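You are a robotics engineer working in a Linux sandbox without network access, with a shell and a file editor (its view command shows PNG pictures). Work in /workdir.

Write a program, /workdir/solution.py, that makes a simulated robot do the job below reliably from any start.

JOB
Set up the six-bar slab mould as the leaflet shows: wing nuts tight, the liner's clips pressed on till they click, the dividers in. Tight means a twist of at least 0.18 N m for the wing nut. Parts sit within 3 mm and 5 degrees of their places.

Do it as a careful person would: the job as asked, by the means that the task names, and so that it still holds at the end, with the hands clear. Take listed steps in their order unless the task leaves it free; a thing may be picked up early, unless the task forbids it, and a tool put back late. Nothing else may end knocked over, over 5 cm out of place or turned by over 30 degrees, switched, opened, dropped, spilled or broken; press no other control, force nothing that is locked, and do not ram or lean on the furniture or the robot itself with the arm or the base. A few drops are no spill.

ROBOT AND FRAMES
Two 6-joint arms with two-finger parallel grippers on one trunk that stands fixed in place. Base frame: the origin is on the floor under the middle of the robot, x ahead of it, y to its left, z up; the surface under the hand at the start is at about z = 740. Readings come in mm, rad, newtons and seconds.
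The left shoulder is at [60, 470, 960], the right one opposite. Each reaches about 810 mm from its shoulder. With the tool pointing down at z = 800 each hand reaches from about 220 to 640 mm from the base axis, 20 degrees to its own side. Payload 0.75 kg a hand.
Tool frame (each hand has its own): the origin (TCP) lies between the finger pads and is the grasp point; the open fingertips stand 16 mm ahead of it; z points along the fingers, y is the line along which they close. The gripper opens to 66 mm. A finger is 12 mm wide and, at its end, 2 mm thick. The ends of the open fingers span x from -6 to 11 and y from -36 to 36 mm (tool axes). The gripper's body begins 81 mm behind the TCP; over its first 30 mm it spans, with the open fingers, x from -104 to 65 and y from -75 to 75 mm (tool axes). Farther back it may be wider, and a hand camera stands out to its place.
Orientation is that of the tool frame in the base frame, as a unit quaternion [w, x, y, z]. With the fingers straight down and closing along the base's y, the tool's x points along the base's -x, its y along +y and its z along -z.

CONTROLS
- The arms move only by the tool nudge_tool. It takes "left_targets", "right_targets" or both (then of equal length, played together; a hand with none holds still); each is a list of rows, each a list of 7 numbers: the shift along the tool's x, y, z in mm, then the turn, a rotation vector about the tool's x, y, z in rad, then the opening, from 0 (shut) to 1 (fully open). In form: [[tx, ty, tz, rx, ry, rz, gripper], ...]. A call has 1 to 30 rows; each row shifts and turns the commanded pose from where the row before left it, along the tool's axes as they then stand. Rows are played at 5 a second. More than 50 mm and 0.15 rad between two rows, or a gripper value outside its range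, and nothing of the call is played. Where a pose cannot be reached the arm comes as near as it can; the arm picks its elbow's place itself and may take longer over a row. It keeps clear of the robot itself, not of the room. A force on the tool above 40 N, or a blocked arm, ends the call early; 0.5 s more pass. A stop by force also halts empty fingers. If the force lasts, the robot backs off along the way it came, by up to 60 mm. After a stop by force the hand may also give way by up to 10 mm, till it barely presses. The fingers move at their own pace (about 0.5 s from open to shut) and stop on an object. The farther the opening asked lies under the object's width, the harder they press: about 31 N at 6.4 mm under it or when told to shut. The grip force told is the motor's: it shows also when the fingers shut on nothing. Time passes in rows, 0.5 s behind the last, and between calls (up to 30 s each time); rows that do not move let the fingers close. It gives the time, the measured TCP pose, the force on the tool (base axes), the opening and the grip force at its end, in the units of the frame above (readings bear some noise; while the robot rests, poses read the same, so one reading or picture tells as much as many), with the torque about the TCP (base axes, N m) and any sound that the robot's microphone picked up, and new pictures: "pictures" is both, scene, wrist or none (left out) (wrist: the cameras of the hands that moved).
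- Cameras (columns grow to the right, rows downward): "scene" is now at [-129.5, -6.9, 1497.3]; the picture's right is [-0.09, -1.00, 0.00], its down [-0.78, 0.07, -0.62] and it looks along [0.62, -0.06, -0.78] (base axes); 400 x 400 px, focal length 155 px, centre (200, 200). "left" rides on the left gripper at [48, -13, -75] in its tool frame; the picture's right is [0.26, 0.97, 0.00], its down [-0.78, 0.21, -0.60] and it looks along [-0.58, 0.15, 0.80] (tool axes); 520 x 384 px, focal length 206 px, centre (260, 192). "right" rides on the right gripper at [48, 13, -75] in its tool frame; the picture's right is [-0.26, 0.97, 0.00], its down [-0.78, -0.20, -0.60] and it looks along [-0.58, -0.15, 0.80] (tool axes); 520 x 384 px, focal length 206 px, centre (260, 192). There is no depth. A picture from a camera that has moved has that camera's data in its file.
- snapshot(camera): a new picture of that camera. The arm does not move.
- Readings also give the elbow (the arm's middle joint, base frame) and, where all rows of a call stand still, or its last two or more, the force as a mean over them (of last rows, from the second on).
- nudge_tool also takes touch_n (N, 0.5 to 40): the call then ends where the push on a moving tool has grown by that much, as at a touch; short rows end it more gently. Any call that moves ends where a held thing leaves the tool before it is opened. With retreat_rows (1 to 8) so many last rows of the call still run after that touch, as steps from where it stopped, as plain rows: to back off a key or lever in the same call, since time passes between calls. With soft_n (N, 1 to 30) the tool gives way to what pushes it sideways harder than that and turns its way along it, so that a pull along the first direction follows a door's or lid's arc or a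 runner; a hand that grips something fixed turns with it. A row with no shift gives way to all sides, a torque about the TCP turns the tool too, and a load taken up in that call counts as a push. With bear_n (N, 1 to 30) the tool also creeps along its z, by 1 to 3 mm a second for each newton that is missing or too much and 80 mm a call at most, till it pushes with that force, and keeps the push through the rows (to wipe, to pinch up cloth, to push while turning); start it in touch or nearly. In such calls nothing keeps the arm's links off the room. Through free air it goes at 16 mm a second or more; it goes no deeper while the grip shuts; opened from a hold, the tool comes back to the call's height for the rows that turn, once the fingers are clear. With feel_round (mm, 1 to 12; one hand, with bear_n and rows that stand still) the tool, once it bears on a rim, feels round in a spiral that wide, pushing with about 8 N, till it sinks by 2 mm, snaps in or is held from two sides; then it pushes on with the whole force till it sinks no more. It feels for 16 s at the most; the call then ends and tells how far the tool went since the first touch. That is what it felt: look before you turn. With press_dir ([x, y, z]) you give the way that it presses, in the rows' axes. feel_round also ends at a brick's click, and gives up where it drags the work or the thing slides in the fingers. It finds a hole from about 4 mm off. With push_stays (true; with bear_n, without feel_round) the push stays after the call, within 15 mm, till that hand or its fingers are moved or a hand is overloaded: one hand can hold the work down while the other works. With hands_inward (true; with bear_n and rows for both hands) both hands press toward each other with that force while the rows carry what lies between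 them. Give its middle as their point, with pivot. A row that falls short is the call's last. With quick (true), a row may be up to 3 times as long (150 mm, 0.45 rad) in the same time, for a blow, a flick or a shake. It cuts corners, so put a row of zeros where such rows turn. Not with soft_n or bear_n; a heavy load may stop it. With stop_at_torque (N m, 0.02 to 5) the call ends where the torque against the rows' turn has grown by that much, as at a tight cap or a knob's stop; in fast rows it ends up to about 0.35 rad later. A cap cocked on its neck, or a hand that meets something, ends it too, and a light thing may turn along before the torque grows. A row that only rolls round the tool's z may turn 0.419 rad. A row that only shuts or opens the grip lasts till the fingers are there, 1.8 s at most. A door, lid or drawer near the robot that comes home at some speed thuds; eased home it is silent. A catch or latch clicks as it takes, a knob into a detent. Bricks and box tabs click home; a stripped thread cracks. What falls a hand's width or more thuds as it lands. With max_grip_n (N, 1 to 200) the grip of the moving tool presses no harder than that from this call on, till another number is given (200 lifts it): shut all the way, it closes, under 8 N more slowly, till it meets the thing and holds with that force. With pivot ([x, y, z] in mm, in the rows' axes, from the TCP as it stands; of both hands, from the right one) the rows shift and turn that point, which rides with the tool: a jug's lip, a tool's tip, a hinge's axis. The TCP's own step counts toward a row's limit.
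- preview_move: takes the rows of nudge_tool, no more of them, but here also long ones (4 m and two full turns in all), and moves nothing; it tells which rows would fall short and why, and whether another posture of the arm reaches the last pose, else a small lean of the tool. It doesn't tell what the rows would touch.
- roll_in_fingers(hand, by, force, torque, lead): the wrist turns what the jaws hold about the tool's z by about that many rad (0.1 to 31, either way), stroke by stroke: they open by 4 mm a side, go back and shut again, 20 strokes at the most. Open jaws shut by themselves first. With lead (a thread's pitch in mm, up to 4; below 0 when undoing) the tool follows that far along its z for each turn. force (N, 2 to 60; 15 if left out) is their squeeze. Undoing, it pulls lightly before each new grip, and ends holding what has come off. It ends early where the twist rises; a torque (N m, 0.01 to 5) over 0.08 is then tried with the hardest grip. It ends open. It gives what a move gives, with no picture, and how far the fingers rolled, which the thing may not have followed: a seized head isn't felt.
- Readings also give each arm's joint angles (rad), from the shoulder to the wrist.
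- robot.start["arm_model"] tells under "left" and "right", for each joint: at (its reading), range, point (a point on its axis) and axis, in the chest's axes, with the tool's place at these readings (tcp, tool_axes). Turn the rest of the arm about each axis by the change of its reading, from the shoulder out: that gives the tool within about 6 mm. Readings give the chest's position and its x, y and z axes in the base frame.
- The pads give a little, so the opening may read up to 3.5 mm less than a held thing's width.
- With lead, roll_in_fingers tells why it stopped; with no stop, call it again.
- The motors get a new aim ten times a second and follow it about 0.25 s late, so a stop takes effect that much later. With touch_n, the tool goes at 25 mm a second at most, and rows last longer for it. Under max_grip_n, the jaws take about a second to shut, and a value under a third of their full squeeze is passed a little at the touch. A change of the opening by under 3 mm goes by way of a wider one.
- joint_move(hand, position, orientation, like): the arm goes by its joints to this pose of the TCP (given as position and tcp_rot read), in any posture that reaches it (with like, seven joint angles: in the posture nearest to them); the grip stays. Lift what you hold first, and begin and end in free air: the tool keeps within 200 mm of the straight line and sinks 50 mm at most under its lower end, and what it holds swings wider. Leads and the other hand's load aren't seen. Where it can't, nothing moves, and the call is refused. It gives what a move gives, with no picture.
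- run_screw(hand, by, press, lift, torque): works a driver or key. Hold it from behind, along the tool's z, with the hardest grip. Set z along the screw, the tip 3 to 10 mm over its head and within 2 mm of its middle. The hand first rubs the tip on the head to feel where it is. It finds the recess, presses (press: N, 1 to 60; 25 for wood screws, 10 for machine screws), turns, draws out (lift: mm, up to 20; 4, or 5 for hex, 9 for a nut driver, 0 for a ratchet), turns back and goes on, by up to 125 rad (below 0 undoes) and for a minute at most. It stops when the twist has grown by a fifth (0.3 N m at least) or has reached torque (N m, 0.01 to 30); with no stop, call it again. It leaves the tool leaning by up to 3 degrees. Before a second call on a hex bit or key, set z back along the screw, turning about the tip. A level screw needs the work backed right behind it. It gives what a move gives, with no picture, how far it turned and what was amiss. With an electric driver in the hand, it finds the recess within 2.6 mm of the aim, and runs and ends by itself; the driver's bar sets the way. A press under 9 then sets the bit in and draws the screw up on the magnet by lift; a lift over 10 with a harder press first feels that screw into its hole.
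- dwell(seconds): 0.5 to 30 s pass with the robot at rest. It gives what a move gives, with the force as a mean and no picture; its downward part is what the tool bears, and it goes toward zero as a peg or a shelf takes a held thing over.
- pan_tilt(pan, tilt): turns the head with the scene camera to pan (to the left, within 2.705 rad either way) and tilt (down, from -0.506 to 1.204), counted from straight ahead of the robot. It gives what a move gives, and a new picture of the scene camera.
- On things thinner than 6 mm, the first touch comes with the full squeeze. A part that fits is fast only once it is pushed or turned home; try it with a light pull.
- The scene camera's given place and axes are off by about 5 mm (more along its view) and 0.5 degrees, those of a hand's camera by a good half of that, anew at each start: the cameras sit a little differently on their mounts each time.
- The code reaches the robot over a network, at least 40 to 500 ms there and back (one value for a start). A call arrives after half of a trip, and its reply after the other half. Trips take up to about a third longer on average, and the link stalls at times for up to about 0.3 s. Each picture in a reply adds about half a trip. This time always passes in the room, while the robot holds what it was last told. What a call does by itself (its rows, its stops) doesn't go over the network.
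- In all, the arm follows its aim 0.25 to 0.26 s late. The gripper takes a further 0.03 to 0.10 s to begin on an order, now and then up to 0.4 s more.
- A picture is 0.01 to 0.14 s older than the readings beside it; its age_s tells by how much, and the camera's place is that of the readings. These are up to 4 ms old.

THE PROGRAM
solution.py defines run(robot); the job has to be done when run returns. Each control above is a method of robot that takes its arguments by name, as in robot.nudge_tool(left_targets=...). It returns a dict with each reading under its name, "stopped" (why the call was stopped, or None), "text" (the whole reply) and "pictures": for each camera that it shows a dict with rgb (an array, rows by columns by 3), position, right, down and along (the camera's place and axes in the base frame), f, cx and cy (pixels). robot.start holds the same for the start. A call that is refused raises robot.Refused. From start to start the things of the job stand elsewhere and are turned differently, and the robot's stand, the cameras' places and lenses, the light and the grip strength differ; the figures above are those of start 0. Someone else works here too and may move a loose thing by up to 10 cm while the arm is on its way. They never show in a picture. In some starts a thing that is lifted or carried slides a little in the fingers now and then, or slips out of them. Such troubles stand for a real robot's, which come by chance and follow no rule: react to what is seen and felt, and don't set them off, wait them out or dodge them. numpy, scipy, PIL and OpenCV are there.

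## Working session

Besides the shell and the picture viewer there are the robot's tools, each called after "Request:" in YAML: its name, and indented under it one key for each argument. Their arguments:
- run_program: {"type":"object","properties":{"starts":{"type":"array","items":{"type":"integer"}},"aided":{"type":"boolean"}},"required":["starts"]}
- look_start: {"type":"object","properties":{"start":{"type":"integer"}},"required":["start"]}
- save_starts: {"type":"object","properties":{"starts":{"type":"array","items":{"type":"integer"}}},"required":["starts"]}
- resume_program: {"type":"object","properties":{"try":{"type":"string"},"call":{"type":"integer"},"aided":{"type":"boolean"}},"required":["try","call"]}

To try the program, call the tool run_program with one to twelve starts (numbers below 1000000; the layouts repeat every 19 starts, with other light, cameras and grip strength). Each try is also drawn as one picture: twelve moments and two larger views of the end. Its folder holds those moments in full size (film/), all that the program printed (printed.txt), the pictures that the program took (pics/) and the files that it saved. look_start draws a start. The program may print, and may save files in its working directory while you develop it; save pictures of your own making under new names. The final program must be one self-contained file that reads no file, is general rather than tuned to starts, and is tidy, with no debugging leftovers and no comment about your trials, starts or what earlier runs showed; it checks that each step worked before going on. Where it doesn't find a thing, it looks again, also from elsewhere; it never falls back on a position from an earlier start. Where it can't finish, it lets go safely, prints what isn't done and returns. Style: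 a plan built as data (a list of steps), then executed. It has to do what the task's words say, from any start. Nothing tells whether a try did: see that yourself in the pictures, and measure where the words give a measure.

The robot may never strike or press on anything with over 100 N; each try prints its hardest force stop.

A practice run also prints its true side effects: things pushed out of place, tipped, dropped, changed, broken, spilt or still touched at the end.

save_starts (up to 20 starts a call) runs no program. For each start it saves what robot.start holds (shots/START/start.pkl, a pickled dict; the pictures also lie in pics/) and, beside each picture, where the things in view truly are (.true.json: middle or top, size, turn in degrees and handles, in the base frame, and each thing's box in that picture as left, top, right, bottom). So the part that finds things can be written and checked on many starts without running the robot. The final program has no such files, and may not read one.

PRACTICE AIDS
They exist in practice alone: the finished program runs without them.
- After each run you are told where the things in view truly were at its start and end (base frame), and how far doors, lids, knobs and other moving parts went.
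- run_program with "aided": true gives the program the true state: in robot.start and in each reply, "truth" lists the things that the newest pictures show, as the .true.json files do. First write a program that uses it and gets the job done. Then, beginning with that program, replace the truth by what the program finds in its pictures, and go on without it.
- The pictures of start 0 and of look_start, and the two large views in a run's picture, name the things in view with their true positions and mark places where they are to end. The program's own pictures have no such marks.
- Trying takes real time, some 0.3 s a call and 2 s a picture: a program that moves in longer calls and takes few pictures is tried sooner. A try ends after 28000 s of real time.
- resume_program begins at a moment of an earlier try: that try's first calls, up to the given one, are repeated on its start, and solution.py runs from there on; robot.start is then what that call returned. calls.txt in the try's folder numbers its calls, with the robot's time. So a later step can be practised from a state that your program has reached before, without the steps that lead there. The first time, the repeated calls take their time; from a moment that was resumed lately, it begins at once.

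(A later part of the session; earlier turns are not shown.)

```bash
cd /workdir && cat src/g_find.py src/j_job.py
```

```text
# ---------------------------------------------------------------- finding things

BACKDROPS = [MATERIALS.index(name) for name in ('table', 'green', 'base', 'wood', 'batten', 'white', 'blue')]
LOOK_ALIKE = {'wood': ('wood', 'base', 'batten', 'hole'), 'blue': ('blue',), 'white': ('white',),
              'steel': ('steel', 'black', 'hole', 'room'), 'black': ('steel', 'black', 'hole', 'room')}


def map_of(view, image, xs, ys, z):
    """An image laid on the plane at height z; NaN where that is out of view, or behind the robot or a known thing."""
    local = apply(inverse(view.camera), np.stack(np.broadcast_arrays(xs[:, None], ys, z), -1))
    pixels = view.pixels(local)
    covered = (lookup(view.hidden, pixels, 1.0) > 0.01) | (lookup(view.depth, pixels) < local[..., 2] - 6)
    return np.where(covered, np.nan, lookup(image, pixels))


def find_board(picture):
    """The rough pose of the green board, with the pale base on it, from the scene camera."""
    view = View(picture, read_camera(picture))
    view.hidden[view.rgb.max(2) < 45] = 1
    green = np.clip(-view.tones[..., 1] - view.tones[..., 2], -0.3, 1.0)
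    pale = np.clip(view.tones[..., 0] - 4.9, 0, 0.4) / 0.4 * (view.tones[..., 2] < -0.15)
    xs, ys = np.arange(100.0, 900, 4), np.arange(-760.0, 760, 4)
    green, pale = (map_of(view, image.astype(np.float32), xs, ys, 749 + z) for image, z in ((green, 0), (pale, BASE_TOP)))
    x, y = np.meshgrid(np.arange(-200.0, 201, 4), np.arange(-480.0, 481, 4), indexing='ij')
    best = (-np.inf,)
    for yaw in np.arange(-8, 9) * DEGREE:
        u, v = x * np.cos(yaw) + y * np.sin(yaw), y * np.cos(yaw) - x * np.sin(yaw)
        score = 0
        for image, inside in ((green, np.minimum(150 - np.abs(u), 425 - np.abs(v))),
                              (pale, np.minimum(95 - np.abs(u - BASE_X), 145 - np.abs(v)))):
            rim = (np.clip(inside / 4, -1, 1) * (np.abs(inside) < 35)).astype(np.float32)
            level = np.nanmean(np.nanpercentile(image, (30, 97)))
            score = score + cv2.matchTemplate(np.nan_to_num(image - level).astype(np.float32), rim, cv2.TM_CCORR)
        i, j = np.unravel_index(score.argmax(), score.shape)
        best = max(best, (score[i, j], xs[i] + 200, ys[j] + 480, yaw))
    return shift(best[1], best[2], 749) @ turn(2, best[3])


def ramp(values, low, high):
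    return np.clip((values - low) / (high - low), 0, 1)


def grown(mask, pixels):
    return cv2.dilate(mask.astype(np.uint8), np.ones((2 * pixels + 1,) * 2)) > 0


def ground(x, y):
    """The height of the board or the table at a place."""
    return np.where((np.abs(x) < 150) & (np.abs(y) < 425), 0.0, TABLE)


def strangeness(view, material, faces_up):
    """How much each pixel differs from the bare surface that should be there."""
    result, small = np.full(material.shape, np.inf, np.float32), view.tones[::4, ::4]
    for index, up in product(BACKDROPS, (True, False)):
        region, hue = (material == index) & (faces_up == up), (TOP_TONES if up else SIDE_TONES)[index, 1:]
        bare = (region & (view.hidden == 0))[::4, ::4] & (norm(small[..., 1:] - hue) < 1.5 * HUE_SPREAD[index])
        if bare.sum() > 20:
            usual = middle = np.median(small[bare], 0)
            for width in (0.35, 0.2, 0.12):
                weight = bare * np.exp(-(norm(small - usual) / width) ** 2)
                total, weight = (cv2.GaussianBlur(image, (0, 0), 5) for image in (small * weight[..., None], weight))
                usual = (total + 0.02 * middle) / (weight[..., None] + 0.02)
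            distance = norm((view.tones - cv2.resize(usual, tuple(view.size))) * np.float32([1, 1.5, 1.5]))
            result = np.where(grown(region, 4), np.minimum(result, distance), result)
    return result


def evidence(view, kind, things):
    """For each pixel, from 0 to 1, whether it shows the material of a kind; NaN where a known thing looks alike."""
    depth, behind, faces_up = view.backdrop(things)
    view.depth = depth.astype(np.float32)
    warmth, material = view.tones[..., 1] - view.tones[..., 2], MATERIALS[kind.shape.materials[0]]
    if material == 'wood':
        shown = ramp(warmth, 0.45, 0.85) * (0.3 + 0.7 * ramp(view.tones[..., 0] - np.median(view.tones[..., 0]), -0.35, 0))
    elif material == 'blue':
        shown = ramp(-warmth, 0.3, 0.7)
    elif material == 'white':
        rims = cv2.morphologyEx(view.tones[..., 0], cv2.MORPH_TOPHAT, np.ones((11, 11)))
        shown = ramp(rims, 0.04, 0.25) * ramp(-warmth, -0.6, -0.35)
    else:
        shown = ramp(strangeness(view, behind, faces_up), 0.08, 0.3) * ramp(-np.abs(warmth - 0.1), -0.9, -0.6)
    alike = grown(np.isin(behind, [MATERIALS.index(name) for name in LOOK_ALIKE[material]]), 3)
    return np.where(alike, np.nan, cv2.dilate(shown.astype(np.float32), np.ones((2, 2)))).astype(np.float32)


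def stencil(kind, pose, cell):
    """Weights that add up what lies within the outline of a part's upper half, less what lies round it."""
    size = int((kind.shape.radius + 10) / cell)
    inside, top = np.zeros((2 * size + 1,) * 2, np.uint8), apply(pose, kind.shape.points)[:, 2].max()
    for points in (apply(pose, solid.points) for solid in kind.shape.solids):
        if points[:, 2].max() > 0.45 * top:
            cv2.fillConvexPoly(inside, cv2.convexHull(np.int32((points[:, 1::-1] / cell + size) * 8)), 1, shift=3)
    gap = ndimage.distance_transform_edt(inside == 0) * cell
    around = (gap > 1.5 * cell) & (gap < 10 + cell)
    return (inside / inside.sum() - around / around.sum()).astype(np.float32)


def agreement(views, clues, xs, ys, z):
    """A map of how far all views agree that there is something at height z."""
    layers = np.array([map_of(view, clue, xs, ys, z) for view, clue in zip(views, clues)])
    total = np.nansum(np.log(0.15 + layers), 0) + 0.7 * np.log(0.3)
    return (np.exp(total / (np.isfinite(layers).sum(0) + 0.7)) - 0.15).astype(np.float32)


def without_lines(image, length):
    """Takes out lines along the board's axes that are so many cells long: edges and shadows."""
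    return image - np.maximum(*(ndimage.grey_opening(image, size) for size in ((1, length), (length, 1))))


def guesses(views, clues, kind, things, xs, ys):
    """Poses in an area at which the views agree on the material and outline of a kind, the likeliest first."""
    cell, shares, turns = (1.5, (0.3, 0.85), 12) if kind.small else (2.5, (1.0,), 60)
    xs, ys = (np.arange(low, high, cell, dtype=np.float32) for low, high in (xs, ys))
    floor = heights(things, xs, ys) if kind.small else ground(xs[:, None], ys)
    best, which, poses = np.zeros(floor.shape, np.float32), np.zeros(floor.shape, int), []
    for rest in kind.rests()[:1 if kind.small else 2]:
        height = apply(rest, kind.shape.points)[:, 2].max()
        maps = [np.mean([agreement(views, clues, xs, ys, level + share * height) for share in shares], 0)
                for level in ([floor] if kind.small else [0, TABLE])]
        maps = [without_lines(maps[0], 55)] if kind.small else maps
        for pose in turn(2, np.arange(turns) * np.pi / turns) @ rest:
            matches = [cv2.filter2D(image, -1, stencil(kind, pose, cell), borderType=cv2.BORDER_CONSTANT) for image in maps]
            match = np.where(floor == 0, matches[0], matches[-1])
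            which[match > best], best = len(poses), np.maximum(best, match)
            poses.append(pose)
    best[leaflet_height(xs[:, None], ys) > 30] = 0
    if kind.small:
        best[grown(floor > 5, 6)] *= 0.5  # known things cast shadows
    while best.max() > 0.1:
        i, j = np.unravel_index(best.argmax(), best.shape)
        pose = shift(xs[i], ys[j], floor[i, j]) @ poses[which[i, j]]
        yield pose
        outline = cv2.convexHull(apply(pose, kind.shape.points)[:, 1::-1].astype(np.float32))
        taken = cv2.fillConvexPoly(np.zeros(best.shape, np.uint8), np.int32((outline - (ys[0], xs[0])) / cell), 1)
        best[grown(taken, 5)] = 0


def tumbled(views, clues, kind, xs, ys):
    """Poses of any slant that a large part may have in an area: drawn at random, and bred where the views agree."""
    cell, shape = 4.0, kind.shape
    xs, ys, zs = (np.arange(low, high, cell, dtype=np.float32) for low, high in (xs, ys, (TABLE, 150)))
    space = np.stack([agreement(views, clues, xs, ys, z) for z in zs], -1)
    space[leaflet_height(xs[:, None], ys) > 30] = 0
    corner, points = np.array([xs[0], ys[0], zs[0]]), shape.skin(shape.radius / 5) - shape.centre
    blobs = ndimage.gaussian_filter(space, 3)
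    for _ in range(3):
        peak = corner + cell * np.array(np.unravel_index(blobs.argmax(), blobs.shape))
        poses, brood = frame(None, peak)[None], 12000
        for size in (None, 10, 7, 5, 3, 2):
            steps = np.tile(np.eye(4), (len(poses), brood, 1, 1))
            turns = RANDOM.standard_normal((steps.size // 16, 3)) * (size / np.array([30, 80, 80]) if size else 3)
            steps[..., :3, :3] = Rotation.from_rotvec(turns).as_matrix().reshape(-1, brood, 3, 3)
            steps[..., :3, 3] = RANDOM.standard_normal((len(poses), brood, 3)) * (size or shape.radius / 4)
            poses = np.concatenate([poses, (poses[:, None] @ steps).reshape(-1, 4, 4)])
            merit = ndimage.map_coordinates(space, ((apply(poses, points) - corner) / cell).T, order=1).mean(0)
            poses, brood = poses[np.argsort(-merit)[:50]], 40
        yield poses[0] @ frame(None, -shape.centre)
        blobs[np.ix_(np.abs(xs - peak[0]) < 30, np.abs(ys - peak[1]) < 30)] *= 0.7


def best_views(views, points, things, count):
    """The views that show most of some points, from near by and from different sides."""
    worth, directions = [], []
    for view in views:
        local = apply(inverse(view.camera), points)
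        depth = cast(view.camera, things, local[:, :2] / np.maximum(local[:, 2:], 1))[0]
        shown = (lookup(view.hidden, view.pixels(local)[None], 1.0)[0] == 0) & (depth > local[:, 2] - 3) & (local[:, 2] > 20)
        worth.append(shown.mean() ** 2 / norm(local).mean())
        directions.append(unit(view.camera[:3, 3] - points.mean(0)))
    worth, chosen = np.array(worth), []
    while worth.max() > 0 and len(chosen) < count:
        chosen.append(worth.argmax())
        worth *= 1 - 0.5 * np.exp(-(norm(np.array(directions) - directions[chosen[-1]]) / 0.3) ** 2)
        worth[chosen] = 0
    return [views[i] for i in chosen]


def about_middle(kind, pose, covariance):
    """A covariance that is given about a part's middle in the board's axes, in the part's own axes."""
    carry = adjoint(frame(pose[:3, :3].T, kind.shape.centre))
    return carry @ covariance @ carry.T


def overlaps(kind, pose, things):
    """Whether a part at this pose would be inside something else."""
    points = apply(pose, np.vstack([0.7 * solid.skin(kind.shape.radius / 5) + 0.3 * solid.points.mean(0) for solid in kind.shape.solids]))
    for shape, other in things:
        local = apply(inverse(other), points)
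        inside = norm(local - shape.centre) < 0.8 * shape.radius if shape.radius < 40 else depth_outside(shape, local) < -1.5
        if inside.mean() > 0.15:
            return True
    return False


def identify(views, kind, guess, things, enough):
    """The best fit of a kind near a guess. It is tried in more and more poses until a share of its edges is `enough`."""
    views = best_views(views, apply(guess, kind.shape.skin(kind.shape.radius / 3)), things, 5)
    middle, fits = apply(guess, kind.shape.centre), []

    def attempt(pose, covariance, tries=1):
        fit = best_fit(views, kind.shape, pose, about_middle(kind, pose, covariance), things, tries)
        if fit and fit.count > 25 and not overlaps(kind, fit.pose, things):
            fits.append(fit)
            fits.sort(key=lambda fit: -fit.merit - 0.03 * fit.pose[2, 2])

    if kind.small:
        place = shift(*middle[:2], apply(guess, kind.shape.points)[:, 2].min()) @ turn(2, heading(guess))
        rounds = [[place @ turn(2, yaw * DEGREE) @ rest for yaw in range(0, 360 if number else 180, 45)]
                  for number, rest in enumerate(kind.rests())]
    else:
        flips = [turn(axis, np.pi) for axis in range(3)] if kind.lying else []
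        rounds = [[guess] + [guess @ frame(None, kind.shape.centre) @ flip @ frame(None, -kind.shape.centre) for flip in flips]]
    for poses in rounds:
        for pose in poses:
            attempt(pose, spread((5, 5, 3), (9, 9, 14)) if kind.small else spread((4, 4, 2), 2))
        if fits and fits[0].share >= enough:
            return fits[0]
    for fit in fits[:3]:
        attempt(fit.pose, spread(3, 14) if kind.small else spread(6, 4), 4)
    return fits[0] if fits else None


def find(views, kind, things, area, count, hints=()):
    """Fits of up to so many parts of a kind that are not among the known things; `hints` are poses to try first."""
    clues, fits = [evidence(view, kind, things) for view in views], []
    likely = islice(guesses(views, clues, kind, things, *area), count + 2 + 8 * kind.small)
    for guess in chain(hints, likely, () if kind.small else tumbled(views, clues, kind, *area)):
        fit = identify(views, kind, guess, things + [(kind.shape, fit.pose) for fit in fits], 0.62)
        fits += [fit] if fit and fit.merit > (0.55 if kind is NUT else 0.5) else []
        if sum(fit.merit > (0.62 if kind is NUT else 0.54) for fit in fits) >= count:
            break
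    return sorted(fits, key=lambda fit: -fit.merit)[:count]


STOCK = {LONG_WALL: 2, END_WALL: 2, LINER: 1, LONG_DIVIDER: 1, SHORT_DIVIDER: 2, CLIP: 4, NUT: 4}  # the large ones first
WORK_AREA = np.array([(-200, 330), (-600, 600)])
SURVEY_SPOTS = np.array([(30, 20), (0, 80), (-120, 40), (-120, 200), (-120, 340), (-100, 460), (0, 330), (80, 460),
                         (130, 330), (90, 190)])  # of the left hand; those of the right one are mirrored


class Finder(Mover):
    """Looks for parts."""

    def discover(self, views, kind, area, hints=()):
        """Notes the parts of a kind that the views show in an area and that are not known yet."""
        wanted = STOCK[kind] - sum(part.kind is kind for part in self.world.parts)
        fits = find(views, kind, self.world.things(), area, wanted, hints) if wanted else []
        for fit in fits:
            note('found', kind.name, fit.share * 100, apply(fit.pose, kind.shape.centre), np.degrees(np.arccos(fit.pose[2, 2])))
            self.world.add(kind, fit.pose, about_middle(kind, fit.pose, spread(1.5, 3 if kind.small else 1)))
        return fits

    def explore(self):
        """Looks over the whole table with both hands; a second time it does so from other places."""
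        views = []
        for arm in self.world.arms:
            self.park(self.world.other(arm))
            spots = SURVEY_SPOTS + RANDOM.uniform(-50, 50, SURVEY_SPOTS.shape) * self.world.surveyed
            views += self.survey(arm, spots * (1, arm.side))
        if min(arm.sightings for arm in self.world.arms) < 3:
            raise Trouble('the hand cameras do not find the board')
        for kind in STOCK:
            self.discover(views, kind, WORK_AREA)
        self.world.surveyed = True

    def circle(self, target, distances, slant, count):
        """Pictures of a point from different sides, by the free hand that gets there best."""
        def ease(arm):
            return np.sort(np.r_[self.viewpoints(arm, target, distances)[1], np.full(100, 20)])[:100].mean()
        arm, terrain = min((arm for arm in self.world.arms if not arm.held), key=ease), Terrain(self.world)
        views = []
        for _ in range(count):
            joints, cost, directions = self.viewpoints(arm, target, distances)
            cost += (np.arccos(directions[:, 2]) / DEGREE - slant) ** 2 / 300
            cost += 5 * (terrain.clearance(target + directions[:, None] * np.arange(30, 140, 6)[:, None], 1) < 0)
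            for view in views:
                cost += 5 * np.exp(-(norm(directions - unit(view.camera[:3, 3] - target)) / (slant * DEGREE)) ** 2)
            views.append(self.travel(arm, self.first_free(arm, joints, cost), grip=FULL_OPENING, look=True))
        return views

    def seek(self, part, hints):
        """Looks for a lost part round the place where it was last."""
        target = np.r_[np.clip(part.middle[:2], *WORK_AREA.T), 20]
        area = np.clip(target[:2, None] + np.array([-1, 1]) * (150 + part.kind.shape.radius), WORK_AREA[:, :1], WORK_AREA[:, 1:])
        views = []
        for distances, slant in (((240, 300), 25), ((200, 260), 45)):
            views += self.circle(target, distances, slant, 3)
            if self.discover(views, part.kind, area, hints):
                return

    def inspect(self, part):
        """Makes sure from close by how a small part lies."""
        views = self.circle(part.middle, (140, 180), 45, 2)
        fit = identify(views, part.kind, part.pose, self.world.things([part]), 0.88)
        note('inspect', fit and (fit.share * 100, apply(fit.pose, part.kind.shape.centre).round(), (heading(fit.pose) / DEGREE).round(), np.degrees(np.arccos(fit.pose[2, 2])).round()), truth_of(ROBOT, part.kind, part.middle))
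        if fit is None or fit.share < 0.6:
            self.world.lose(part)
            raise Trouble('the %s is not where it was' % part.kind.name)
        self.world.put(part, fit.pose, about_middle(part.kind, fit.pose, spread(1.5, 3)))
        part.inspected = True


# ---------------------------------------------------------------- the job

@dataclass(eq=False)
class Step:
    """Something to do. For a part it tells the place on the base: x, y, z and turn; see Seat for `entry` and `early`."""
    name: str
    action: callable
    kind: Kind = None
    place: tuple = None
    entry: float = 0.0
    early: float = 0.0
    guide: Kind = None  # the seated part that it goes into, if that has play on the base


FAR, NEAR, LEFT, RIGHT = 1, -1, 1, -1
CORNERS = {'near left': (NEAR, LEFT), 'near right': (NEAR, RIGHT), 'far left': (FAR, LEFT), 'far right': (FAR, RIGHT)}
CLIP_X, CLIP_Y, DIVIDER_FOOT = 71.5, 62.0, BASE_TOP + LINER_FLOOR
ATTEMPTS = 8

PLAN = [
    Step('find the parts', Fitter.find_parts),
    Step('put on the far long wall', Fitter.insert, LONG_WALL, (FAR * STUD_X, 0, BASE_TOP, 90), 70, 55),
    Step('put on the near long wall', Fitter.insert, LONG_WALL, (NEAR * STUD_X, 0, BASE_TOP, -90), 70, 55),
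    Step('put in the right end wall', Fitter.insert, END_WALL, (0, RIGHT * GROOVE_Y, BASE_TOP, 0), 62, 30),
    Step('put in the left end wall', Fitter.insert, END_WALL, (0, LEFT * GROOVE_Y, BASE_TOP, 0), 62, 30),
    *[Step('%s the %s wing nut' % (verb, corner), action, NUT, (x * STUD_X, y * STUD_Y, WALL_TOP, None), 8, 7)
      for corner, (x, y) in CORNERS.items() for verb, action in (('start', Fitter.start_nut), ('tighten', Fitter.tighten))],
    Step('put in the liner', Fitter.insert, LINER, (0, 0, BASE_TOP, 90), 62, 35),
    *[Step('press on the %s clip' % corner, Fitter.clip_on, CLIP, (x * CLIP_X, y * CLIP_Y, WALL_TOP - 15.5, 90), 15.5)
      for corner, (x, y) in reversed(CORNERS.items())],
    Step('put in the long divider', Fitter.insert, LONG_DIVIDER, (0, 0, DIVIDER_FOOT, 90), 58, 20, LINER),
    Step('put in the left short divider', Fitter.insert, SHORT_DIVIDER, (0, LEFT * 30, DIVIDER_FOOT, 0), 58, 20, LONG_DIVIDER),
    Step('put in the right short divider', Fitter.insert, SHORT_DIVIDER, (0, RIGHT * 30, DIVIDER_FOOT, 0), 58, 20, LONG_DIVIDER),
    Step('check the mould', Fitter.review),
]


def run(robot):
    fitter = Fitter(robot, World(robot.start, find_board(robot.start['pictures']['scene'])))
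    results, attempts = {}, Counter()

    def undone():
        return [step for step in PLAN if step not in results or results[step] and not results[step].seated]

    while undone() and attempts[undone()[0]] < ATTEMPTS:
        step = undone()[0]
        attempts[step] += 1
        try:
            results[step] = step.action(fitter, step)
        except (Trouble, robot.Refused, ValueError) as trouble:
            print('%s: %s' % (step.name, trouble))
            fitter.recover(anew=attempts[step] % 2 == 0)
    fitter.stand_back()
    print('Not done: %s.' % ', '.join(step.name for step in undone()) if undone() else 'The mould is set up.')
```

```bash
cd /workdir && cat src/h_plan.py
```

```text
# ---------------------------------------------------------------- choosing grasps

@dataclass(eq=False)
class Grasp:
    pose: np.ndarray  # of the tool, in the part's axes
    width: float
    cost: float
    firm: bool = True  # whether it is good for seating the part, not just for carrying it
    push: float = 0.0  # how hard the fingers bear on the table as they shut
    other: 'Grasp' = None  # what it has become if the fingers stop at that other width

    @property
    def opening(self):
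        return min(self.width + 14, FULL_OPENING)


def pinches(tip, yaw, width, leans, cost=0.0, **options):
    """Grasps from above, the fingers reaching down to `tip`; the jaws close along y turned by yaw, and lean about it."""
    return [Grasp(shift(*tip) @ turn(2, yaw + flip) @ shift(z=5 * abs(np.sin(lean * DEGREE)))
                  @ turn(1, np.pi + lean * DEGREE) @ shift(z=-16), width, cost + (lean / 40) ** 2, **options)
            for lean in leans for flip in (0, np.pi)]


def plate_grasps(places, height, width, cost_per_mm):
    return [grasp for x in places for grasp in pinches((x, 0, height), 0, width, range(-60, 61, 15), abs(x) * cost_per_mm)]


def across_grasps(places, height, thickness, reach, firm=True):
    """Grasps over the whole height of a plate, from either face, with the fingertips `reach` past its middle."""
    return [Grasp(shift(x, -reach * s, height / 2) @ turn(0, s * np.pi / 2) @ turn(1, slant * DEGREE) @ turn(2, flip)
                  @ shift(z=-16), height, 2 + abs(x) / 15 + (slant / 30) ** 2 + 12 / thickness, firm)
            for x, s, slant, flip in product(places, BOTH, (-30, -15, 0, 15, 30), (0, np.pi))]


def round_grasps(centre, axes, width, cost):
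    """Grasps for carrying only, from all round the line along which the jaws close: the y of `axes`."""
    return [Grasp(shift(*centre) @ axes @ turn(2, flip) @ turn(1, angle * DEGREE) @ shift(z=past - 16), width, cost + 6 / past, False)
            for angle, flip, past in product(range(0, 360, 10), (0, np.pi), (2.5, 4.5, 7))]


def scoops(pose):
    """Grasps from wing tip to wing tip of a nut that lies on its side, with the fingers' lower corners on the table.
    Where one wing is lower than the other, the finger may pass over it and pinch the raised one."""
    (x, y, _), rolled = apply(pose, (0, 0, 12.5)), pose[2, 0]
    tilt = np.clip(rolled / 3, -0.06, 0.06)
    corner = inverse(pose) @ shift(x, y, ground(x, y) + 0.5 + 24 * abs(tilt)) @ turn(2, heading(pose)) @ turn(1, -tilt)
    grasps = []
    for s, size in product(BOTH, range(0, 56, 4)):
        for lean, edge in ((size, 5), (-size, -6)):
            tool = (corner @ turn(2, s * np.pi / 2) @ shift(x=edge * np.exp(-size / 13))
                    @ turn(1, np.pi + lean * DEGREE) @ shift(x=edge, z=-16))
            grasps.append(Grasp(tool, 34, 1 + (size / 40) ** 2 + (size * rolled / 5) ** 2, False, 4.0,
                                Grasp(shift(x=11.9 * np.sign(rolled)) @ tool, 12, 0, False)))
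    return grasps


def list_grasps(kind):
    if kind is LONG_WALL:
        return plate_grasps((-60, -30, 0, 30, 60), 40, 18, 1 / 15) + across_grasps((-30, -15, 0, 15, 30), 62, 18, 5)
    if kind is END_WALL:
        return plate_grasps((-55, -30, -15, 0, 15, 30, 55), 42, 12, 1 / 30) + across_grasps((-35, 0, 35), 62, 12, 4, False)
    if kind is LONG_DIVIDER:
        return plate_grasps((-55, -12, 0, 12, 55), 38, 3, 1 / 50) + across_grasps((-55, 0, 55), 56, 3, 1, False)
    if kind is SHORT_DIVIDER:
        return plate_grasps((-35, -20, 20, 35), 38, 3, 1 / 50) + across_grasps((-30, 30), 56, 3, 1, False)
    if kind is LINER:
        leans = range(-45, 46, 15)
        sides = [pinches((x, s * 62, 43), 0, 4, leans, abs(x) / 20) for x in (-25, 0, 25) for s in BOTH]
        ends = [pinches((s * 92, y, 43), np.pi / 2, 4, leans, 4) for y in (-16, 16) for s in BOTH]
        return sum(sides + ends, [])
    if kind is CLIP:
        grasps = (pinches((0, 0, 20.5), np.pi / 2, 31.5, (-60, -56, -52, -46, -38, -30, -15, 0, 15, 30))
                  + pinches((0, 0, 20), 0, 28, (-45, -30, -15, 0, 15, 30), 0.5))
        for grasp in grasps:  # its length and its width look alike
            grasp.other = Grasp(turn(2, np.pi / 2) @ grasp.pose, 59.5 - grasp.width, 0)
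        return grasps + round_grasps((0, 0, 21), turn(2, np.pi / 2), 31.5, 2) + round_grasps((0, 0, 21), np.eye(4), 28, 2)
    wings = [grasp for s in BOTH for grasp in pinches((s * 13, 0, 9.5), 0, 2.6, range(-45, 46, 15), 2, firm=False)]
    return (pinches((0, 0, 1.5), 0, 12.6, (-40, -30, -20, -10, 0, 10, 20, 30), push=2.0) + wings
            + round_grasps((0, 0, 12.5), turn(2, np.pi / 2), 35, 3))


@lru_cache(maxsize=None)
def grasps_of(kind):
    """The grasps of a kind of part in which only the fingers touch it."""
    def touches(grasp):
        body = np.vstack([solid.skin(12) for solid in hand_shape(0, 0).solids[6:]])
        return depth_outside(kind.shape, apply(grasp.pose, body)).min() < 4
    return [grasp for grasp in list_grasps(kind) if not touches(grasp)]


@dataclass
class Seat:
    """Where a part is to go: it comes down from `entry` above a goal, and may be let go up to `early` above it.
    The hand must be able to turn it there by `twist` either way."""
    goals: list
    entry: float
    early: float
    twist: float = 0.0


@dataclass
class Move:
    """An arm with a grasp on a part that is at a pose; the part may be let go `early` mm above it."""
    arm: Arm
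    grasp: Grasp
    pose: np.ndarray
    cost: float
    early: float = 0.0

    @property
    def tool(self):
        return self.pose @ self.grasp.pose


BACK_OFF = shift(z=-45)
SHOVE = 30.0


def come_to_rest(pose):
    """What becomes of a part that is let go on the board."""
    return settled(pose, 0.0) if pose[2, 2] > 0.75 else pose


def cheapest(moves, count=1):
    return sorted(moves, key=lambda move: move.cost)[:count]


class Planner:
    """Finds how a part gets to its seat: directly, by setting it down for a new grasp, or from hand to hand."""

    def __init__(self, world, part, shunned=()):
        self.world, self.part, self.shunned = world, part, shunned
        self.terrain, self.grasps = Terrain(world, [part]), grasps_of(part.kind)
        self.leeway = 2.5 * bool(part.holder)  # a real grasp may reach a little deeper than the planned one
        if part.kind is NUT and part.pose[2, 2] < 0.5 and not part.holder:
            self.grasps = self.grasps + scoops(part.pose)

    def reach(self, arm, tools, lift, twisted=()):
        """The cost of working at tool poses, which includes backing off from them, lifting and twisting."""
        joints, cost = arm.solve(tools)
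        for near in (tools @ BACK_OFF, shift(z=lift) @ tools, *twisted):
            there, more = arm.solve(near, joints)
            cost = cost + 0.3 * more + np.where(np.abs(there - joints).max(-1) < 0.8, 0, np.inf)
        return cost

    def crowding(self, arm, tool, opening):
        """The cost of having little room round the hand: infinite where there is none."""
        tools = np.array([tool @ shift(z=-back) for back in (0, 15, 45)])
        for margin, cost in ((2, 0.0), (1, 4.0)):
            if self.terrain.hand_clearance(arm, tools, opening, margin).min() > -self.leeway:
                return cost
        return np.inf

    def candidates(self, arm, grasps, poses, lift, twist=0.0):
        """Moves that are within reach, the cheapest first; obstacles are not yet regarded."""
        holds, places = np.array([grasp.pose for grasp in grasps]), np.reshape(poses, (-1, 1, 4, 4))
        cost = self.reach(arm, places @ holds, lift, [places @ turn(2, s * twist) @ holds for s in BOTH if twist])
        cost += [grasp.cost + 3 * self.shunned.count(grasp) for grasp in grasps]
        order = np.argsort(cost, axis=None)[:np.isfinite(cost).sum()]
        return [Move(arm, grasps[j], poses[i], cost[i, j]) for i, j in zip(*np.unravel_index(order, cost.shape))]

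    def picks(self):
        moves = [move for arm in self.world.arms for move in self.candidates(arm, self.grasps, [self.part.pose], 40)]
        for move in moves:
            move.cost += self.crowding(move.arm, move.tool, move.grasp.opening)
        return [move for move in moves if np.isfinite(move.cost)]

    def placings(self, seat, arms, grasps):
        """For each arm, grasp and goal the best move that seats the part."""
        found, grasps = {}, [grasp for grasp in grasps if grasp.firm]
        for arm, early in product(arms if grasps else (), np.linspace(0, seat.early, int(seat.early / 5) + 1)):
            for goal_number, goal in enumerate(seat.goals):
                for move in self.candidates(arm, grasps, [shift(z=early) @ goal], seat.entry + 8 - early, seat.twist):
                    key, cost = (arm.name, goal_number, move.grasp), move.cost + early / 25 + 40 * norm(goal[:2, 2])
                    least = found[key].cost if key in found else np.inf
                    if cost < least - 0.5:
                        cost += self.crowding(arm, move.tool, min(move.grasp.width + 8, FULL_OPENING))
                        if cost < least:
                            found[key] = Move(arm, move.grasp, goal, cost, early)
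        return list(found.values())

    def free_spots(self, rests=None):
        """Poses on the board in which the part would be free: in the given rests, else upright or about to tip so."""
        kind = self.part.kind
        xs, ys = (np.arange(kind.shape.low[i] - 3, kind.shape.high[i] + 5, 4) for i in (0, 1))
        foot = np.column_stack(grid(xs, ys, [10.5]))
        poses = np.array([shift(x, y) @ turn(2, yaw * DEGREE) for x, y, yaw in zip(*grid(
            (-128, -100, -20, 60), np.arange(-210, 400, 35), np.arange(0, 360, 30)))])
        points = apply(poses, foot)
        poses = poses[(self.terrain.clearance(points, 2) > 0) & (points[..., 0].min(1) > -152)]
        if rests is None:
            angles = (0, -14, 14, -26, 26) if kind.small and self.part.pose[2, 2] < 0.5 else (0,)
            rests = [kind.resting(turn(0, angle * DEGREE)) for angle in angles]
        return (poses[:, None] @ np.array(rests)).reshape(-1, 4, 4)

    def by_table(self, takes, placings, rests=None):
        """The best (cost, take, setting down, placing) with a new grasp on the board in between."""
        spots, best, legs = self.free_spots(rests), [], []
        for ends, poses in ((takes, spots), (placings, np.array([come_to_rest(spot) for spot in spots]).reshape(-1, 4, 4))):
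            costs = np.array([self.reach(end.arm, poses @ end.grasp.pose, 40) + end.cost for end in ends])
            for end, cost in zip(ends, costs):
                lowest = apply(poses @ end.grasp.pose, end.arm.shape(end.grasp.opening).points)[..., 2].min(1)
                cost += np.where(lowest > -self.leeway * (ends is takes), 20 * (1 - poses[:, 2, 2]), np.inf)
            legs.append((ends, poses, costs))
        for spot in np.argsort(sum(costs.min(0) for _, _, costs in legs))[:60]:
            chosen = [next(((costs[i, spot], ends[i]) for i in np.argsort(costs[:, spot])[:12] if np.isfinite(costs[i, spot])
                            and self.crowding(ends[i].arm, poses[spot] @ ends[i].grasp.pose, ends[i].grasp.opening) < 9), None)
                      for ends, poses, costs in legs]
            if all(chosen):
                (first, take), (second, placing) = chosen
                best.append((first + second + 4, take, Move(take.arm, take.grasp, spots[spot], 0), placing))
                if len(best) > 5:
                    break
        return min(best, key=lambda way: way[0], default=None)

    def aside(self, takes):
        """The best way to move a nut that lies on its side to where a hand has room to set it upright."""
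        rest = NUT.resting(turn(0, np.copysign(118, self.part.pose[2, 1]) * DEGREE))
        grasps = sorted(scoops(rest), key=lambda grasp: grasp.pose[2, 2])[:6]
        return self.by_table(takes, [Move(arm, grasp, rest, 10 + 30 * (1 + grasp.pose[2, 2]))
                                     for arm, grasp in product(self.world.arms, grasps)], [rest])

    def parking(self):
        """The best move that sets the held part down on a free spot: upright if possible, else as it is held."""
        arm, as_held = self.part.holder, [self.part.kind.resting(frame(self.part.pose[:3, :3]))]
        for rests, height in ((None, 0), (as_held, 0), (as_held, 8)):
            spots = shift(z=height) @ self.free_spots(rests)
            for move in self.candidates(arm, [Grasp(inverse(self.part.place), arm.opening, 0)], spots, 40)[:200]:
                if self.crowding(arm, move.tool, move.grasp.opening) < 9:
                    return move
        return None

    def press(self, spot):
        """The best move that puts the tips of shut fingers on a spot, their breadth across its x if possible."""
        pokes = [grasp for yaw in range(0, 180, 30) for grasp in pinches(
            (0, 0, 0), yaw * DEGREE, 0, range(-60, 61, 10), abs(yaw - 90) / 45)]
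        moves = cheapest([move for arm in self.world.arms for move in self.candidates(arm, pokes, [spot], 40)], 100)
        return next((move for move in moves if self.crowding(move.arm, shift(z=5) @ move.tool, 0) < 9), None)

    def shove(self):
        """The best stroke (arm, tool poses, shift of the part) of shut fingers that gives the part more room."""
        points, middle, strokes = apply(self.part.pose, self.part.kind.shape.points), self.part.middle, []
        floor, ways = points[:, 2].min(), turn(2, np.arange(0, 360, 30) * DEGREE)
        foot = np.c_[points[:, :2], np.full(len(points), floor + 2.5)]
        around = foot[:, None, None] + ways[:, :3, 0] * np.array([10, 20, 35])[:, None, None]
        pokes = [grasp for yaw in (0, np.pi / 2) for grasp in pinches((0, 0, 0), yaw, 0, range(-45, 46, 15))]
        for way in ways:
            push = SHOVE * way[:3, 0]
            room = np.mean(self.terrain.clearance((around + push)[..., None, :], 0) > 0)
            start = np.r_[middle[:2], floor] - (((middle - points) @ way[:3, 0]).max() + 7) * way[:3, 0]
            step_up = max(-self.terrain.clearance(start[None], 2) - 10, 0)
            if step_up < 11 and self.terrain.clearance(foot + push, 0) > 0 and (middle + push)[0] > min(middle[0] - 1, -120):
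                stops = [frame(way[:3, :3], start + offset) for offset in ((step_up + 3.5) * Z, 0.4 * push + 1.5 * Z, 1.3 * push + 1.5 * Z)]
                for move in cheapest([move for arm in self.world.arms for move in self.candidates(arm, pokes, stops[:1], 40)], 20):
                    tools = [stop @ move.grasp.pose for stop in stops]
                    cost = move.cost + self.crowding(move.arm, tools[0], 0) + self.crowding(move.arm, shift(z=2) @ tools[-1], 0)
                    strokes += [(cost / 50 - room + 0.1 * way[0, 0] * (middle[0] > 100), move.arm, tools, push)] if cost < 99 else []
        return min(strokes, key=lambda stroke: stroke[0])[1:] if strokes else None

    def by_air(self, takes, placings):
        """The best (cost, take, passing on, placing) with the other hand taking over in the air."""
        if not placings:
            return None
        middle = np.mean([arm.base[:3, 3] for arm in self.world.arms], 0)
        poses = np.array([shift(middle[0] + x, middle[1] + y, 150) @ turn(2, yaw * DEGREE) @ turn(0, tilt * DEGREE)
                          for x, y, yaw, tilt in zip(*grid((300, 380), (-100, 0, 100), range(0, 360, 30), (-50, -30, 0, 30, 50)))])
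        poses = np.concatenate([poses @ twin for twin in self.part.kind.twins if twin[2, 2] * self.part.pose[2, 2] > -0.5])
        costs = [np.array([self.reach(end.arm, poses @ end.grasp.pose, 10) + end.cost for end in ends])
                 for ends in (takes, placings)]
        total = costs[0][:, None] + costs[1] + 3 * (1 - np.abs(poses[:, 2, 2]))
        total[np.equal.outer([end.arm.side for end in takes], [end.arm.side for end in placings])] = np.inf
        best = total.min(2)
        for i, j in zip(*np.unravel_index(np.argsort(best, axis=None)[:min(1500, np.isfinite(best).sum())], best.shape)):
            if self.side_by_side(takes[i].grasp, placings[j].grasp):
                for k in np.argsort(total[i, j])[:3]:
                    if np.isfinite(total[i, j, k]) and self.arms_clear(poses[k], takes[i], placings[j]):
                        return total[i, j, k] + 6, takes[i], Move(placings[j].arm, placings[j].grasp, poses[k], 0), placings[j]
        return None

    def relays(self, placings):
        """Holds of the other arm from which the part can be passed on for one of the best placings."""
        return [Move(self.world.other(move.arm), grasp, move.pose, move.cost + grasp.cost + 8)
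                for move in cheapest(placings, 2) for grasp in cheapest(self.grasps, 50) if self.side_by_side(grasp, move.grasp)]

    def arms_clear(self, pose, *moves):
        """Whether both arms can hold the part at this pose."""
        clouds = [move.arm.cloud(move.arm.solve(pose @ move.grasp.pose)[0]) for move in moves]
        return min(self.terrain.clearance(cloud, 2) for cloud in clouds) > 5 and all(
            cKDTree(a).query(b[-len(FOREARM_SKIN):])[0].min() > 50 for a, b in (clouds, clouds[::-1]))

    @staticmethod
    def side_by_side(first, second):
        """Whether two hands can hold a part with these grasps at once."""
        between = inverse(first.pose) @ second.pose
        if norm(between[:3, 3]) < 25:
            return False
        points = hand_shape(round(second.opening), 0).skin(10)
        points = np.vstack([apply(between @ shift(z=-back), points) for back in (0, 40)])
        return np.isinf(hand_tree(round(first.opening)).query(points, distance_upper_bound=12)[0]).all()

    def way(self, seat):
        """(cost, take, stop on the way or None, placing); `take` is the present grasp if the part is in a hand."""
        part, placings = self.part, self.placings(seat, self.world.arms, self.grasps)
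        if part.holder:
            firm = bool(part.holder.grasp and part.holder.grasp.firm)
            takes = [Move(part.holder, Grasp(inverse(part.place), part.holder.opening, 0, firm), part.pose, 0)]
            direct = [(takes[0], move) for move in self.placings(seat, [part.holder], [takes[0].grasp])]
        else:
            takes = self.picks()
            direct = [(take, move) for take, move in product(takes, placings) if take.arm is move.arm and take.grasp is move.grasp]
        ways = [(take.cost + move.cost, take, None, move) for take, move in direct]
        if takes and placings and min((way[0] for way in ways), default=np.inf) > cheapest(placings)[0].cost + 7:
            takes, placings = cheapest(takes, 80), cheapest(placings, 40)
            if part.kind in (END_WALL, LINER, NUT, CLIP):
                ways.append(self.by_table(takes, placings))
            if part.kind is NUT and part.pose[2, 2] < 0.5 and not any(ways):
                ways.append(self.aside(takes))
            if part.kind not in (NUT, CLIP):
                ways.append(self.by_air(takes, placings))
                if not any(ways):
                    ways.append(self.by_air(takes, self.relays(placings)))
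        return min(filter(None, ways), key=lambda way: way[0], default=None)


@lru_cache(maxsize=None)
def hand_tree(opening):
    return cKDTree(hand_shape(opening, 0).skin(5))
```

```bash
cd /workdir && sed -n 1,330p src/i_skills.py
```

```text
# ---------------------------------------------------------------- handling parts

IN_FINGERS = spread((1.5, 0.3, 1.5), (1.0, 1.5, 0.7))  # of a part just grasped, in the tool's axes
SLIPPED = spread((3.0, 0.1, 3.0), (0.3, 4.0, 0.3))
NUDGED = spread((5, 5, 1), (2, 2, 6))
SETTLING, JAMMED, SLID = spread((1, 1, 1.5), 0.7), spread((0.5, 0.5, 6), (2, 2, 0.5)), spread((0.5, 4, 3), 2)
SEATED, ON_STUD = spread((0.8, 0.8, 0.1), (0.1, 0.1, 0.4)), spread((0.5, 0.5, 0.3), (0.5, 0.5, 10))
TIGHT = 0.45  # N m as read, with the wrist's friction
START_TWIST = 20 * DEGREE
CLIP_SKEWS = [shift(z=17) @ turn(2, yaw * DEGREE) @ turn(0, tilt * DEGREE) @ shift(z=-17)  # they lengthen the arm's reach
              for yaw, tilt in ((0, 0), (3, 3), (-3, -3), (4.5, 6), (-4.5, -6), (5.5, 10), (-5.5, -10))]
FORK_GAP, FORK_LIFT, HALF_PITCH = 20.0, 21.0, 0.5
FORK_PLAY, STROKE_END = 45.0, -113.0  # degrees of the wrist's roll


def in_part_axes(covariance, place):
    carry = adjoint(inverse(place))
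    return carry @ covariance @ carry.T


def foot_points(kind, pose):
    """The corners of the face of a part's box that is lowest in this pose, in the part's axes."""
    corners = np.array(list(product(*zip(kind.shape.low, kind.shape.high))))
    return corners[np.argsort(apply(pose, corners)[:, 2])[:4]]


def rolled(arm, posture, rolls):
    """The posture with the wrist at each of these rolls, in degrees; a falling roll does a nut up."""
    return [np.r_[posture[:5], arm.side * roll * DEGREE] for roll in rolls]


class Handler(Finder):
    """Takes parts, carries them and lets them go."""

    def __init__(self, robot, world):
        super().__init__(robot, world)
        self.shunned = []  # grasps that have failed

    def glide(self, arm, tools, step=20.0, **options):
        return self.play(arm, self.straight(arm, tools, step), **options)

    def go_near(self, arm, tool, standoff, **options):
        """Travels to a standoff from which the hand can go straight to a tool pose."""
        return self.travel(arm, arm.solve(standoff, arm.solve(tool)[0])[0], **options)

    def widest(self, arm, tool, least):
        """The widest opening for which there is room: it gives the camera the best view."""
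        terrain = Terrain(self.world)
        return FULL_OPENING if terrain.clearance(apply(tool, arm.shape(FULL_OPENING).skin(5)), 2) > 0 else least

    def line_up(self, part, move):
        """Brings the open fingers before a part, and makes sure by sight that it is there."""
        arm, grasp, sightings = move.arm, move.grasp, part.sightings
        standoff = shift(z=-4 - min(part.kind.shape.radius, 24))
        if not part.holder:
            part.slack = about_middle(part.kind, part.pose, NUDGED)
        for _ in range(2):
            tool = part.pose @ grasp.pose
            self.go_near(arm, tool, tool @ BACK_OFF, grip=self.widest(arm, tool @ BACK_OFF, grasp.opening), look=True)
            if part.sightings > sightings or part.holder:
                break
            self.circle(part.middle, (150, 200) if part.kind.small else (220, 280), 35, 2)
            note('second look', part.kind.name, part.sightings - sightings)
            if part.sightings == sightings:
                self.world.lose(part)
                raise Trouble('the %s is not where it was' % part.kind.name)
        for _ in range(4):
            self.glide(arm, [part.pose @ grasp.pose @ standoff], grip=grasp.opening, look=True)
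            miss = to_vector(inverse(part.pose @ grasp.pose) @ arm.tool())
            if abs(miss[1]) + 8 * norm(miss[3:]) < (grasp.opening - grasp.width) / 2 - 0.8 and abs(miss[0]) < 3:
                break

    def close_on(self, part, move):
        """Shuts the fingers on a part that stands somewhere or is held by the other hand."""
        arm, grasp = move.arm, move.grasp
        self.line_up(part, move)
        part.inspected = bool(part.holder)
        self.glide(arm, [part.pose @ grasp.pose], step=8, push=grasp.push, rest=1)
        miss = to_vector(inverse(arm.tool()) @ part.pose @ grasp.pose)
        if abs(miss[2]) > 6:
            raise Trouble('the fingers do not get round the %s' % part.kind.name)
        self.play(arm, [None], grip=0, rest=2)
        note('took', part.kind.name, np.degrees([np.arccos(part.pose[2, 2]), np.arcsin(part.pose[2, 0])]).round(), arm.name, 'w', grasp.width, arm.opening, grasp.firm, 'lean', np.degrees(np.arccos(-arm.tool()[2, 2])), miss[:3])
        grasp = min(filter(None, (grasp, grasp.other)), key=lambda grasp: abs(grasp.width - 0.9 - arm.opening))
        if not max(grasp.width - 3.7, grasp.width / 3) < arm.opening < grasp.width + 2:
            self.let_go(arm, move.grasp.opening)
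            raise Trouble('the fingers missed the %s' % part.kind.name)
        place = from_vector(miss * (1, 0, 1, 0, 1, 0)) @ inverse(grasp.pose)
        self.world.put(part, arm.tool() @ place, in_part_axes(IN_FINGERS, place), arm)
        arm.grasp, part.inspected, part.slack = grasp, True, in_part_axes(2 * SLIPPED, place)

    def take(self, part, move):
        """Grasps a part and lifts it, or has the other hand let it go."""
        arm, giver = move.arm, part.holder
        self.shunned.append(move.grasp)
        self.close_on(part, move)
        part.refusals = 0
        if giver:
            self.let_go(giver, min(giver.opening + 20, FULL_OPENING))
            self.look(arm)
        else:
            self.glide(arm, [shift(z=rise) @ arm.tool() for rise in (6, 40)], look=True)
        self.shunned.pop()
        if part.misses:
            note('held not seen', part.kind.name)

    def shove(self, part):
        """Pushes a part that cannot be grasped to where there is more room; tells whether it could."""
        stroke = Planner(self.world, part).shove()
        if stroke:
            arm, tools, push = stroke
            note('shove', part.kind.name, part.middle, push)
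            self.go_near(arm, tools[0], shift(z=30) @ tools[0], grip=0, look=True)
            self.glide(arm, tools + [frame(None, 35 * Z - 0.2 * push) @ tools[-1]], step=6)
            self.world.put(part, frame(None, push) @ part.pose, about_middle(part.kind, part.pose, NUDGED))
            self.world.jolt()
            part.inspected = False
        return bool(stroke)

    def withdraw(self, arm):
        """Gets a hand, with what it holds, out from among things."""
        if not arm.held and Terrain(self.world).clearance(arm.cloud(arm.joints, 8), 2) < 10:
            self.let_go(arm, min(max(arm.opening, arm.grip) + 6, FULL_OPENING))
        for _ in range(5):
            if Terrain(self.world).clearance(arm.cloud(arm.joints, 8), 2) < 10:
                self.glide(arm, [shift(z=25) @ arm.tool()], step=8)

    def put_away(self, arm):
        """Sets the held part down on a free spot, to be looked for and grasped anew."""
        part = arm.held
        move = Planner(self.world, part).parking()
        if move:
            self.set_down(move)
            self.world.lose(part)

    def stand_back(self):
        for arm in self.world.arms:
            with suppress(Trouble, self.robot.Refused):
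                if arm.held:
                    self.put_away(arm)
                self.park(arm)

    def let_go(self, arm, opening):
        """Opens the fingers and backs away, rising as it does so if something stands behind the hand."""
        self.play(arm, [None], grip=opening, rest=1)
        tool, terrain = arm.tool(), Terrain(self.world)
        ends = [shift(z=rise) @ tool @ shift(z=-back) for back, rise in ((45, 0), (35, 12), (28, 25))]
        end = max(ends, key=lambda end: min(terrain.hand_clearance(arm, end, opening, 2), 5))
        self.glide(arm, [tool @ shift(z=-8), end])

    def release(self, arm, covariance):
        """Takes the strain off the held part, opens the fingers and backs away."""
        part = arm.held
        self.play(arm, [arm.joints], push=6 * (part.kind is CLIP and self.clicked), rest=1)
        self.world.put(part, part.pose, covariance)
        self.let_go(arm, min(arm.opening + 10, FULL_OPENING))

    def set_down(self, move):
        arm, part = move.arm, move.arm.held
        tool = move.pose @ inverse(part.place)
        self.go_near(arm, tool, shift(z=35) @ tool, look=True)
        tool = move.pose @ inverse(part.place)
        self.glide(arm, [shift(z=8) @ tool, shift(z=-1.5) @ tool], step=8, rest=1)
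        self.release(arm, spread((1.5, 1.5, 0.3), (0.5, 0.5, 3)))
        part.place, part.inspected = come_to_rest(part.pose), False

    def hand_over(self, part, move):
        giver = part.holder
        tool = move.pose @ inverse(part.place)
        self.go_near(giver, tool, tool, look=True)
        self.take(part, move)

    def watch(self, arm, target, later):
        """Brings the other hand's camera to see a point from the side, clear of this arm's `later` tool poses."""
        other, terrain = self.world.other(arm), Terrain(self.world)
        joints, cost, directions = self.viewpoints(other, target, (170, 220, 270, 320))
        distances = norm(other.tool(joints)[:, :3, 3] - target)
        cost += 4 * np.abs(directions @ unit(arm.camera()[:3, 3] - target)) + 3 * directions[:, 2] + distances / 40
        body = cKDTree(arm.cloud(np.array([arm.joints] + self.straight(arm, later, 30))).reshape(-1, 3))
        hand = cKDTree(apply(arm.tool(), arm.shape().skin(12)))
        for index in np.argsort(cost)[:1200]:
            sight = target + np.outer(np.arange(30, 160, 10), directions[index])
            if terrain.clearance(sight, 0) > 0 and self.apart(sight, hand, 18):
                cloud = other.cloud(joints[index], 12, FULL_OPENING)
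                if terrain.clearance(cloud, 2) > 12 and self.apart(cloud, body, 45):
                    stops = self.route(other, joints[index])
                    if stops:
                        with suppress(Trouble):
                            self.follow(other, stops, grip=FULL_OPENING, look=True)
                            return other
        return None


class Fitter(Handler):
    """Fits parts into the mould. The methods that carry out a step return its part."""

    def __init__(self, robot, world):
        super().__init__(robot, world)
        self.base = self.guide = world.add(BASE, shift(BASE_X), spread((0.7, 0.7, 0.05), (0.02, 0.02, 0.3)))
        self.base.goal, self.base.seated = np.eye(4), True

    def mould(self):
        """The pose of the base, as the part has it that guides the present one."""
        return settled(self.guide.pose @ inverse(self.guide.goal), 0.0)

    def recover(self, anew):
        """After a trouble: frees the hands, puts away what they hold if so told, and looks for what is missing."""
        self.world.jolt()
        for arm in 2 * self.world.arms:
            with suppress(Trouble, self.robot.Refused):
                self.withdraw(arm)
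        with suppress(Trouble, self.robot.Refused):
            for arm in self.world.arms:
                if arm.held and (not arm.grasp or anew and arm.held.kind not in (LONG_DIVIDER, SHORT_DIVIDER)):
                    self.put_away(arm)
            while self.world.missing:
                part = self.world.missing.pop()
                in_seat = [] if part.goal is None else [shift(z=height) @ self.mould() @ part.goal for height in (0, 7)]
                self.seek(part, in_seat + [part.pose])

    def find_parts(self, _):
        self.explore()

    def seat_of(self, step):
        *origin, yaw = step.place
        place = self.mould() @ shift(*origin)
        if yaw is None:
            return Seat([place @ turn(2, angle * DEGREE) for angle in range(0, 360, 15)], step.entry, step.early, START_TWIST)
        skews = CLIP_SKEWS if step.kind is CLIP else [np.eye(4)]
        return Seat([place @ skew @ turn(2, yaw * DEGREE) @ twin for skew in skews for twin in step.kind.twins], step.entry, step.early)

    def loose(self, step):
        return [part for part in self.world.parts if part.kind is step.kind and not part.seated]

    def bring(self, step):
        """Gets a part for a step into a hand that can seat it; returns that hand's move."""
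        for _ in range(15):
            held = [arm.held for arm in self.world.arms if arm.held]
            seat = apply(self.seat_of(step).goals[0], step.kind.shape.centre)
            stuck = [part for part in self.loose(step) if norm(part.middle - seat) < 40]
            parts = held or stuck or self.loose(step)
            ways = [(Planner(self.world, part, self.shunned).way(self.seat_of(step)), part) for part in parts]
            way, part = min(ways, key=lambda way: way[0][0] if way[0] else 1e3 + way[1].inspected, default=(None, None))
            if part and part.kind.small and not part.inspected:
                self.inspect(part)
            elif not way:
                if part and not held and self.shove(part):
                    continue
                if not held:
                    self.explore()
                raise Trouble('no %s can be brought to its place' % step.kind.name)
            else:
                _, take, stop, placing = way
                if not part.holder:
                    self.take(part, take)
                    if stuck:
                        self.withdraw(take.arm)
                elif not stop:
                    return placing
                elif stop.arm is part.holder:
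                    self.set_down(stop)
                else:
                    self.hand_over(part, stop)
        raise Trouble('the %s does not get into the right hand' % step.kind.name)

    def misfit(self, part):
        """How far each corner of a part's foot is from its place."""
        goal = self.mould() @ part.goal
        points = foot_points(part.kind, goal)
        return apply(part.pose, points) - apply(goal, points)

    def over_goal(self, arm, height):
        """The tool pose that holds the part `height` above its place."""
        return shift(z=height) @ self.mould() @ arm.held.goal @ inverse(arm.held.place)

    def align(self, arm, height, watcher, tolerance):
        for _ in range(3):
            self.glide(arm, [self.over_goal(arm, height)], look=True)
            if watcher:
                self.look(watcher)
            misfit = self.misfit(arm.held) - height * Z
            if np.abs(misfit[:, :2]).max() < tolerance:
                break
        note('align', misfit.mean(0), np.abs(misfit).max(0), arm.held.misses)

    def stir(self, arm, height, radius):
        """Rubs the held part round on what bears it, so that it drops into its seat."""
        part, phases = arm.held, np.arange(1, 23) * 0.85
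        swing = np.minimum(radius / part.kind.shape.radius, 2 * DEGREE)
        goal, tools = shift(z=height) @ self.mould() @ part.goal, []
        for size, phase in zip(np.minimum(0.4 + phases / 12, 1), phases):
            tools.append(shift(*size * radius * np.array([np.cos(phase), np.sin(phase)])) @ goal
                         @ turn(2, size * swing * np.sin(0.62 * phase)) @ inverse(part.place))
        self.glide(arm, tools + [self.over_goal(arm, height)], rest=1)

    def depth(self, arm, watcher):
        """How high the highest corner of the held part's foot is over its place, by sight."""
        self.world.loosen(arm.held, in_part_axes(SLIPPED / 4, arm.held.place))
        for eye in filter(None, (arm, watcher)):
            self.look(eye)
        note('depth', self.misfit(arm.held)[[0, 3]], arm.held.misses)
        return self.misfit(arm.held)[:, 2].max()

    def approach(self, step, move):
        """Carries the held part over its place."""
        arm, part = move.arm, move.arm.held
        note('approach', arm.name, 'early', move.early, 'lean', np.degrees(np.arccos(-move.tool[2, 2])), 'cost', move.cost)
        part.goal = inverse(self.mould()) @ move.pose
        self.world.loosen(part, in_part_axes(SLIPPED / 4, part.place))
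        self.go_near(arm, self.over_goal(arm, move.early), self.over_goal(arm, step.entry + 20), look=True)

    def second_eye(self, step, move):
        """Has the other hand watch the held part go in, if there is room for it."""
        lowest = self.over_goal(move.arm, move.early)
        target = apply(move.pose, foot_points(step.kind, move.pose)).mean(0) + step.entry * Z
        return self.watch(move.arm, target, [lowest, lowest @ BACK_OFF])

    def enter(self, step, move):
        """Lowers the held part into the mouth of its seat."""
        arm, watcher, dip = move.arm, None, 9 if step.kind is CLIP else 7
        self.approach(step, move)
        for attempt in range(5):
            if attempt == (0 if step.kind is LONG_WALL else 1):
                watcher = self.second_eye(step, move)
                note('watcher', bool(watcher))
            self.align(arm, step.entry + 4, watcher, 1.0 if step.kind is CLIP else 1.2)
            self.glide(arm, [self.over_goal(arm, step.entry - dip)], step=3, rest=1)
            if self.depth(arm, watcher) < step.entry - dip / 2:
```

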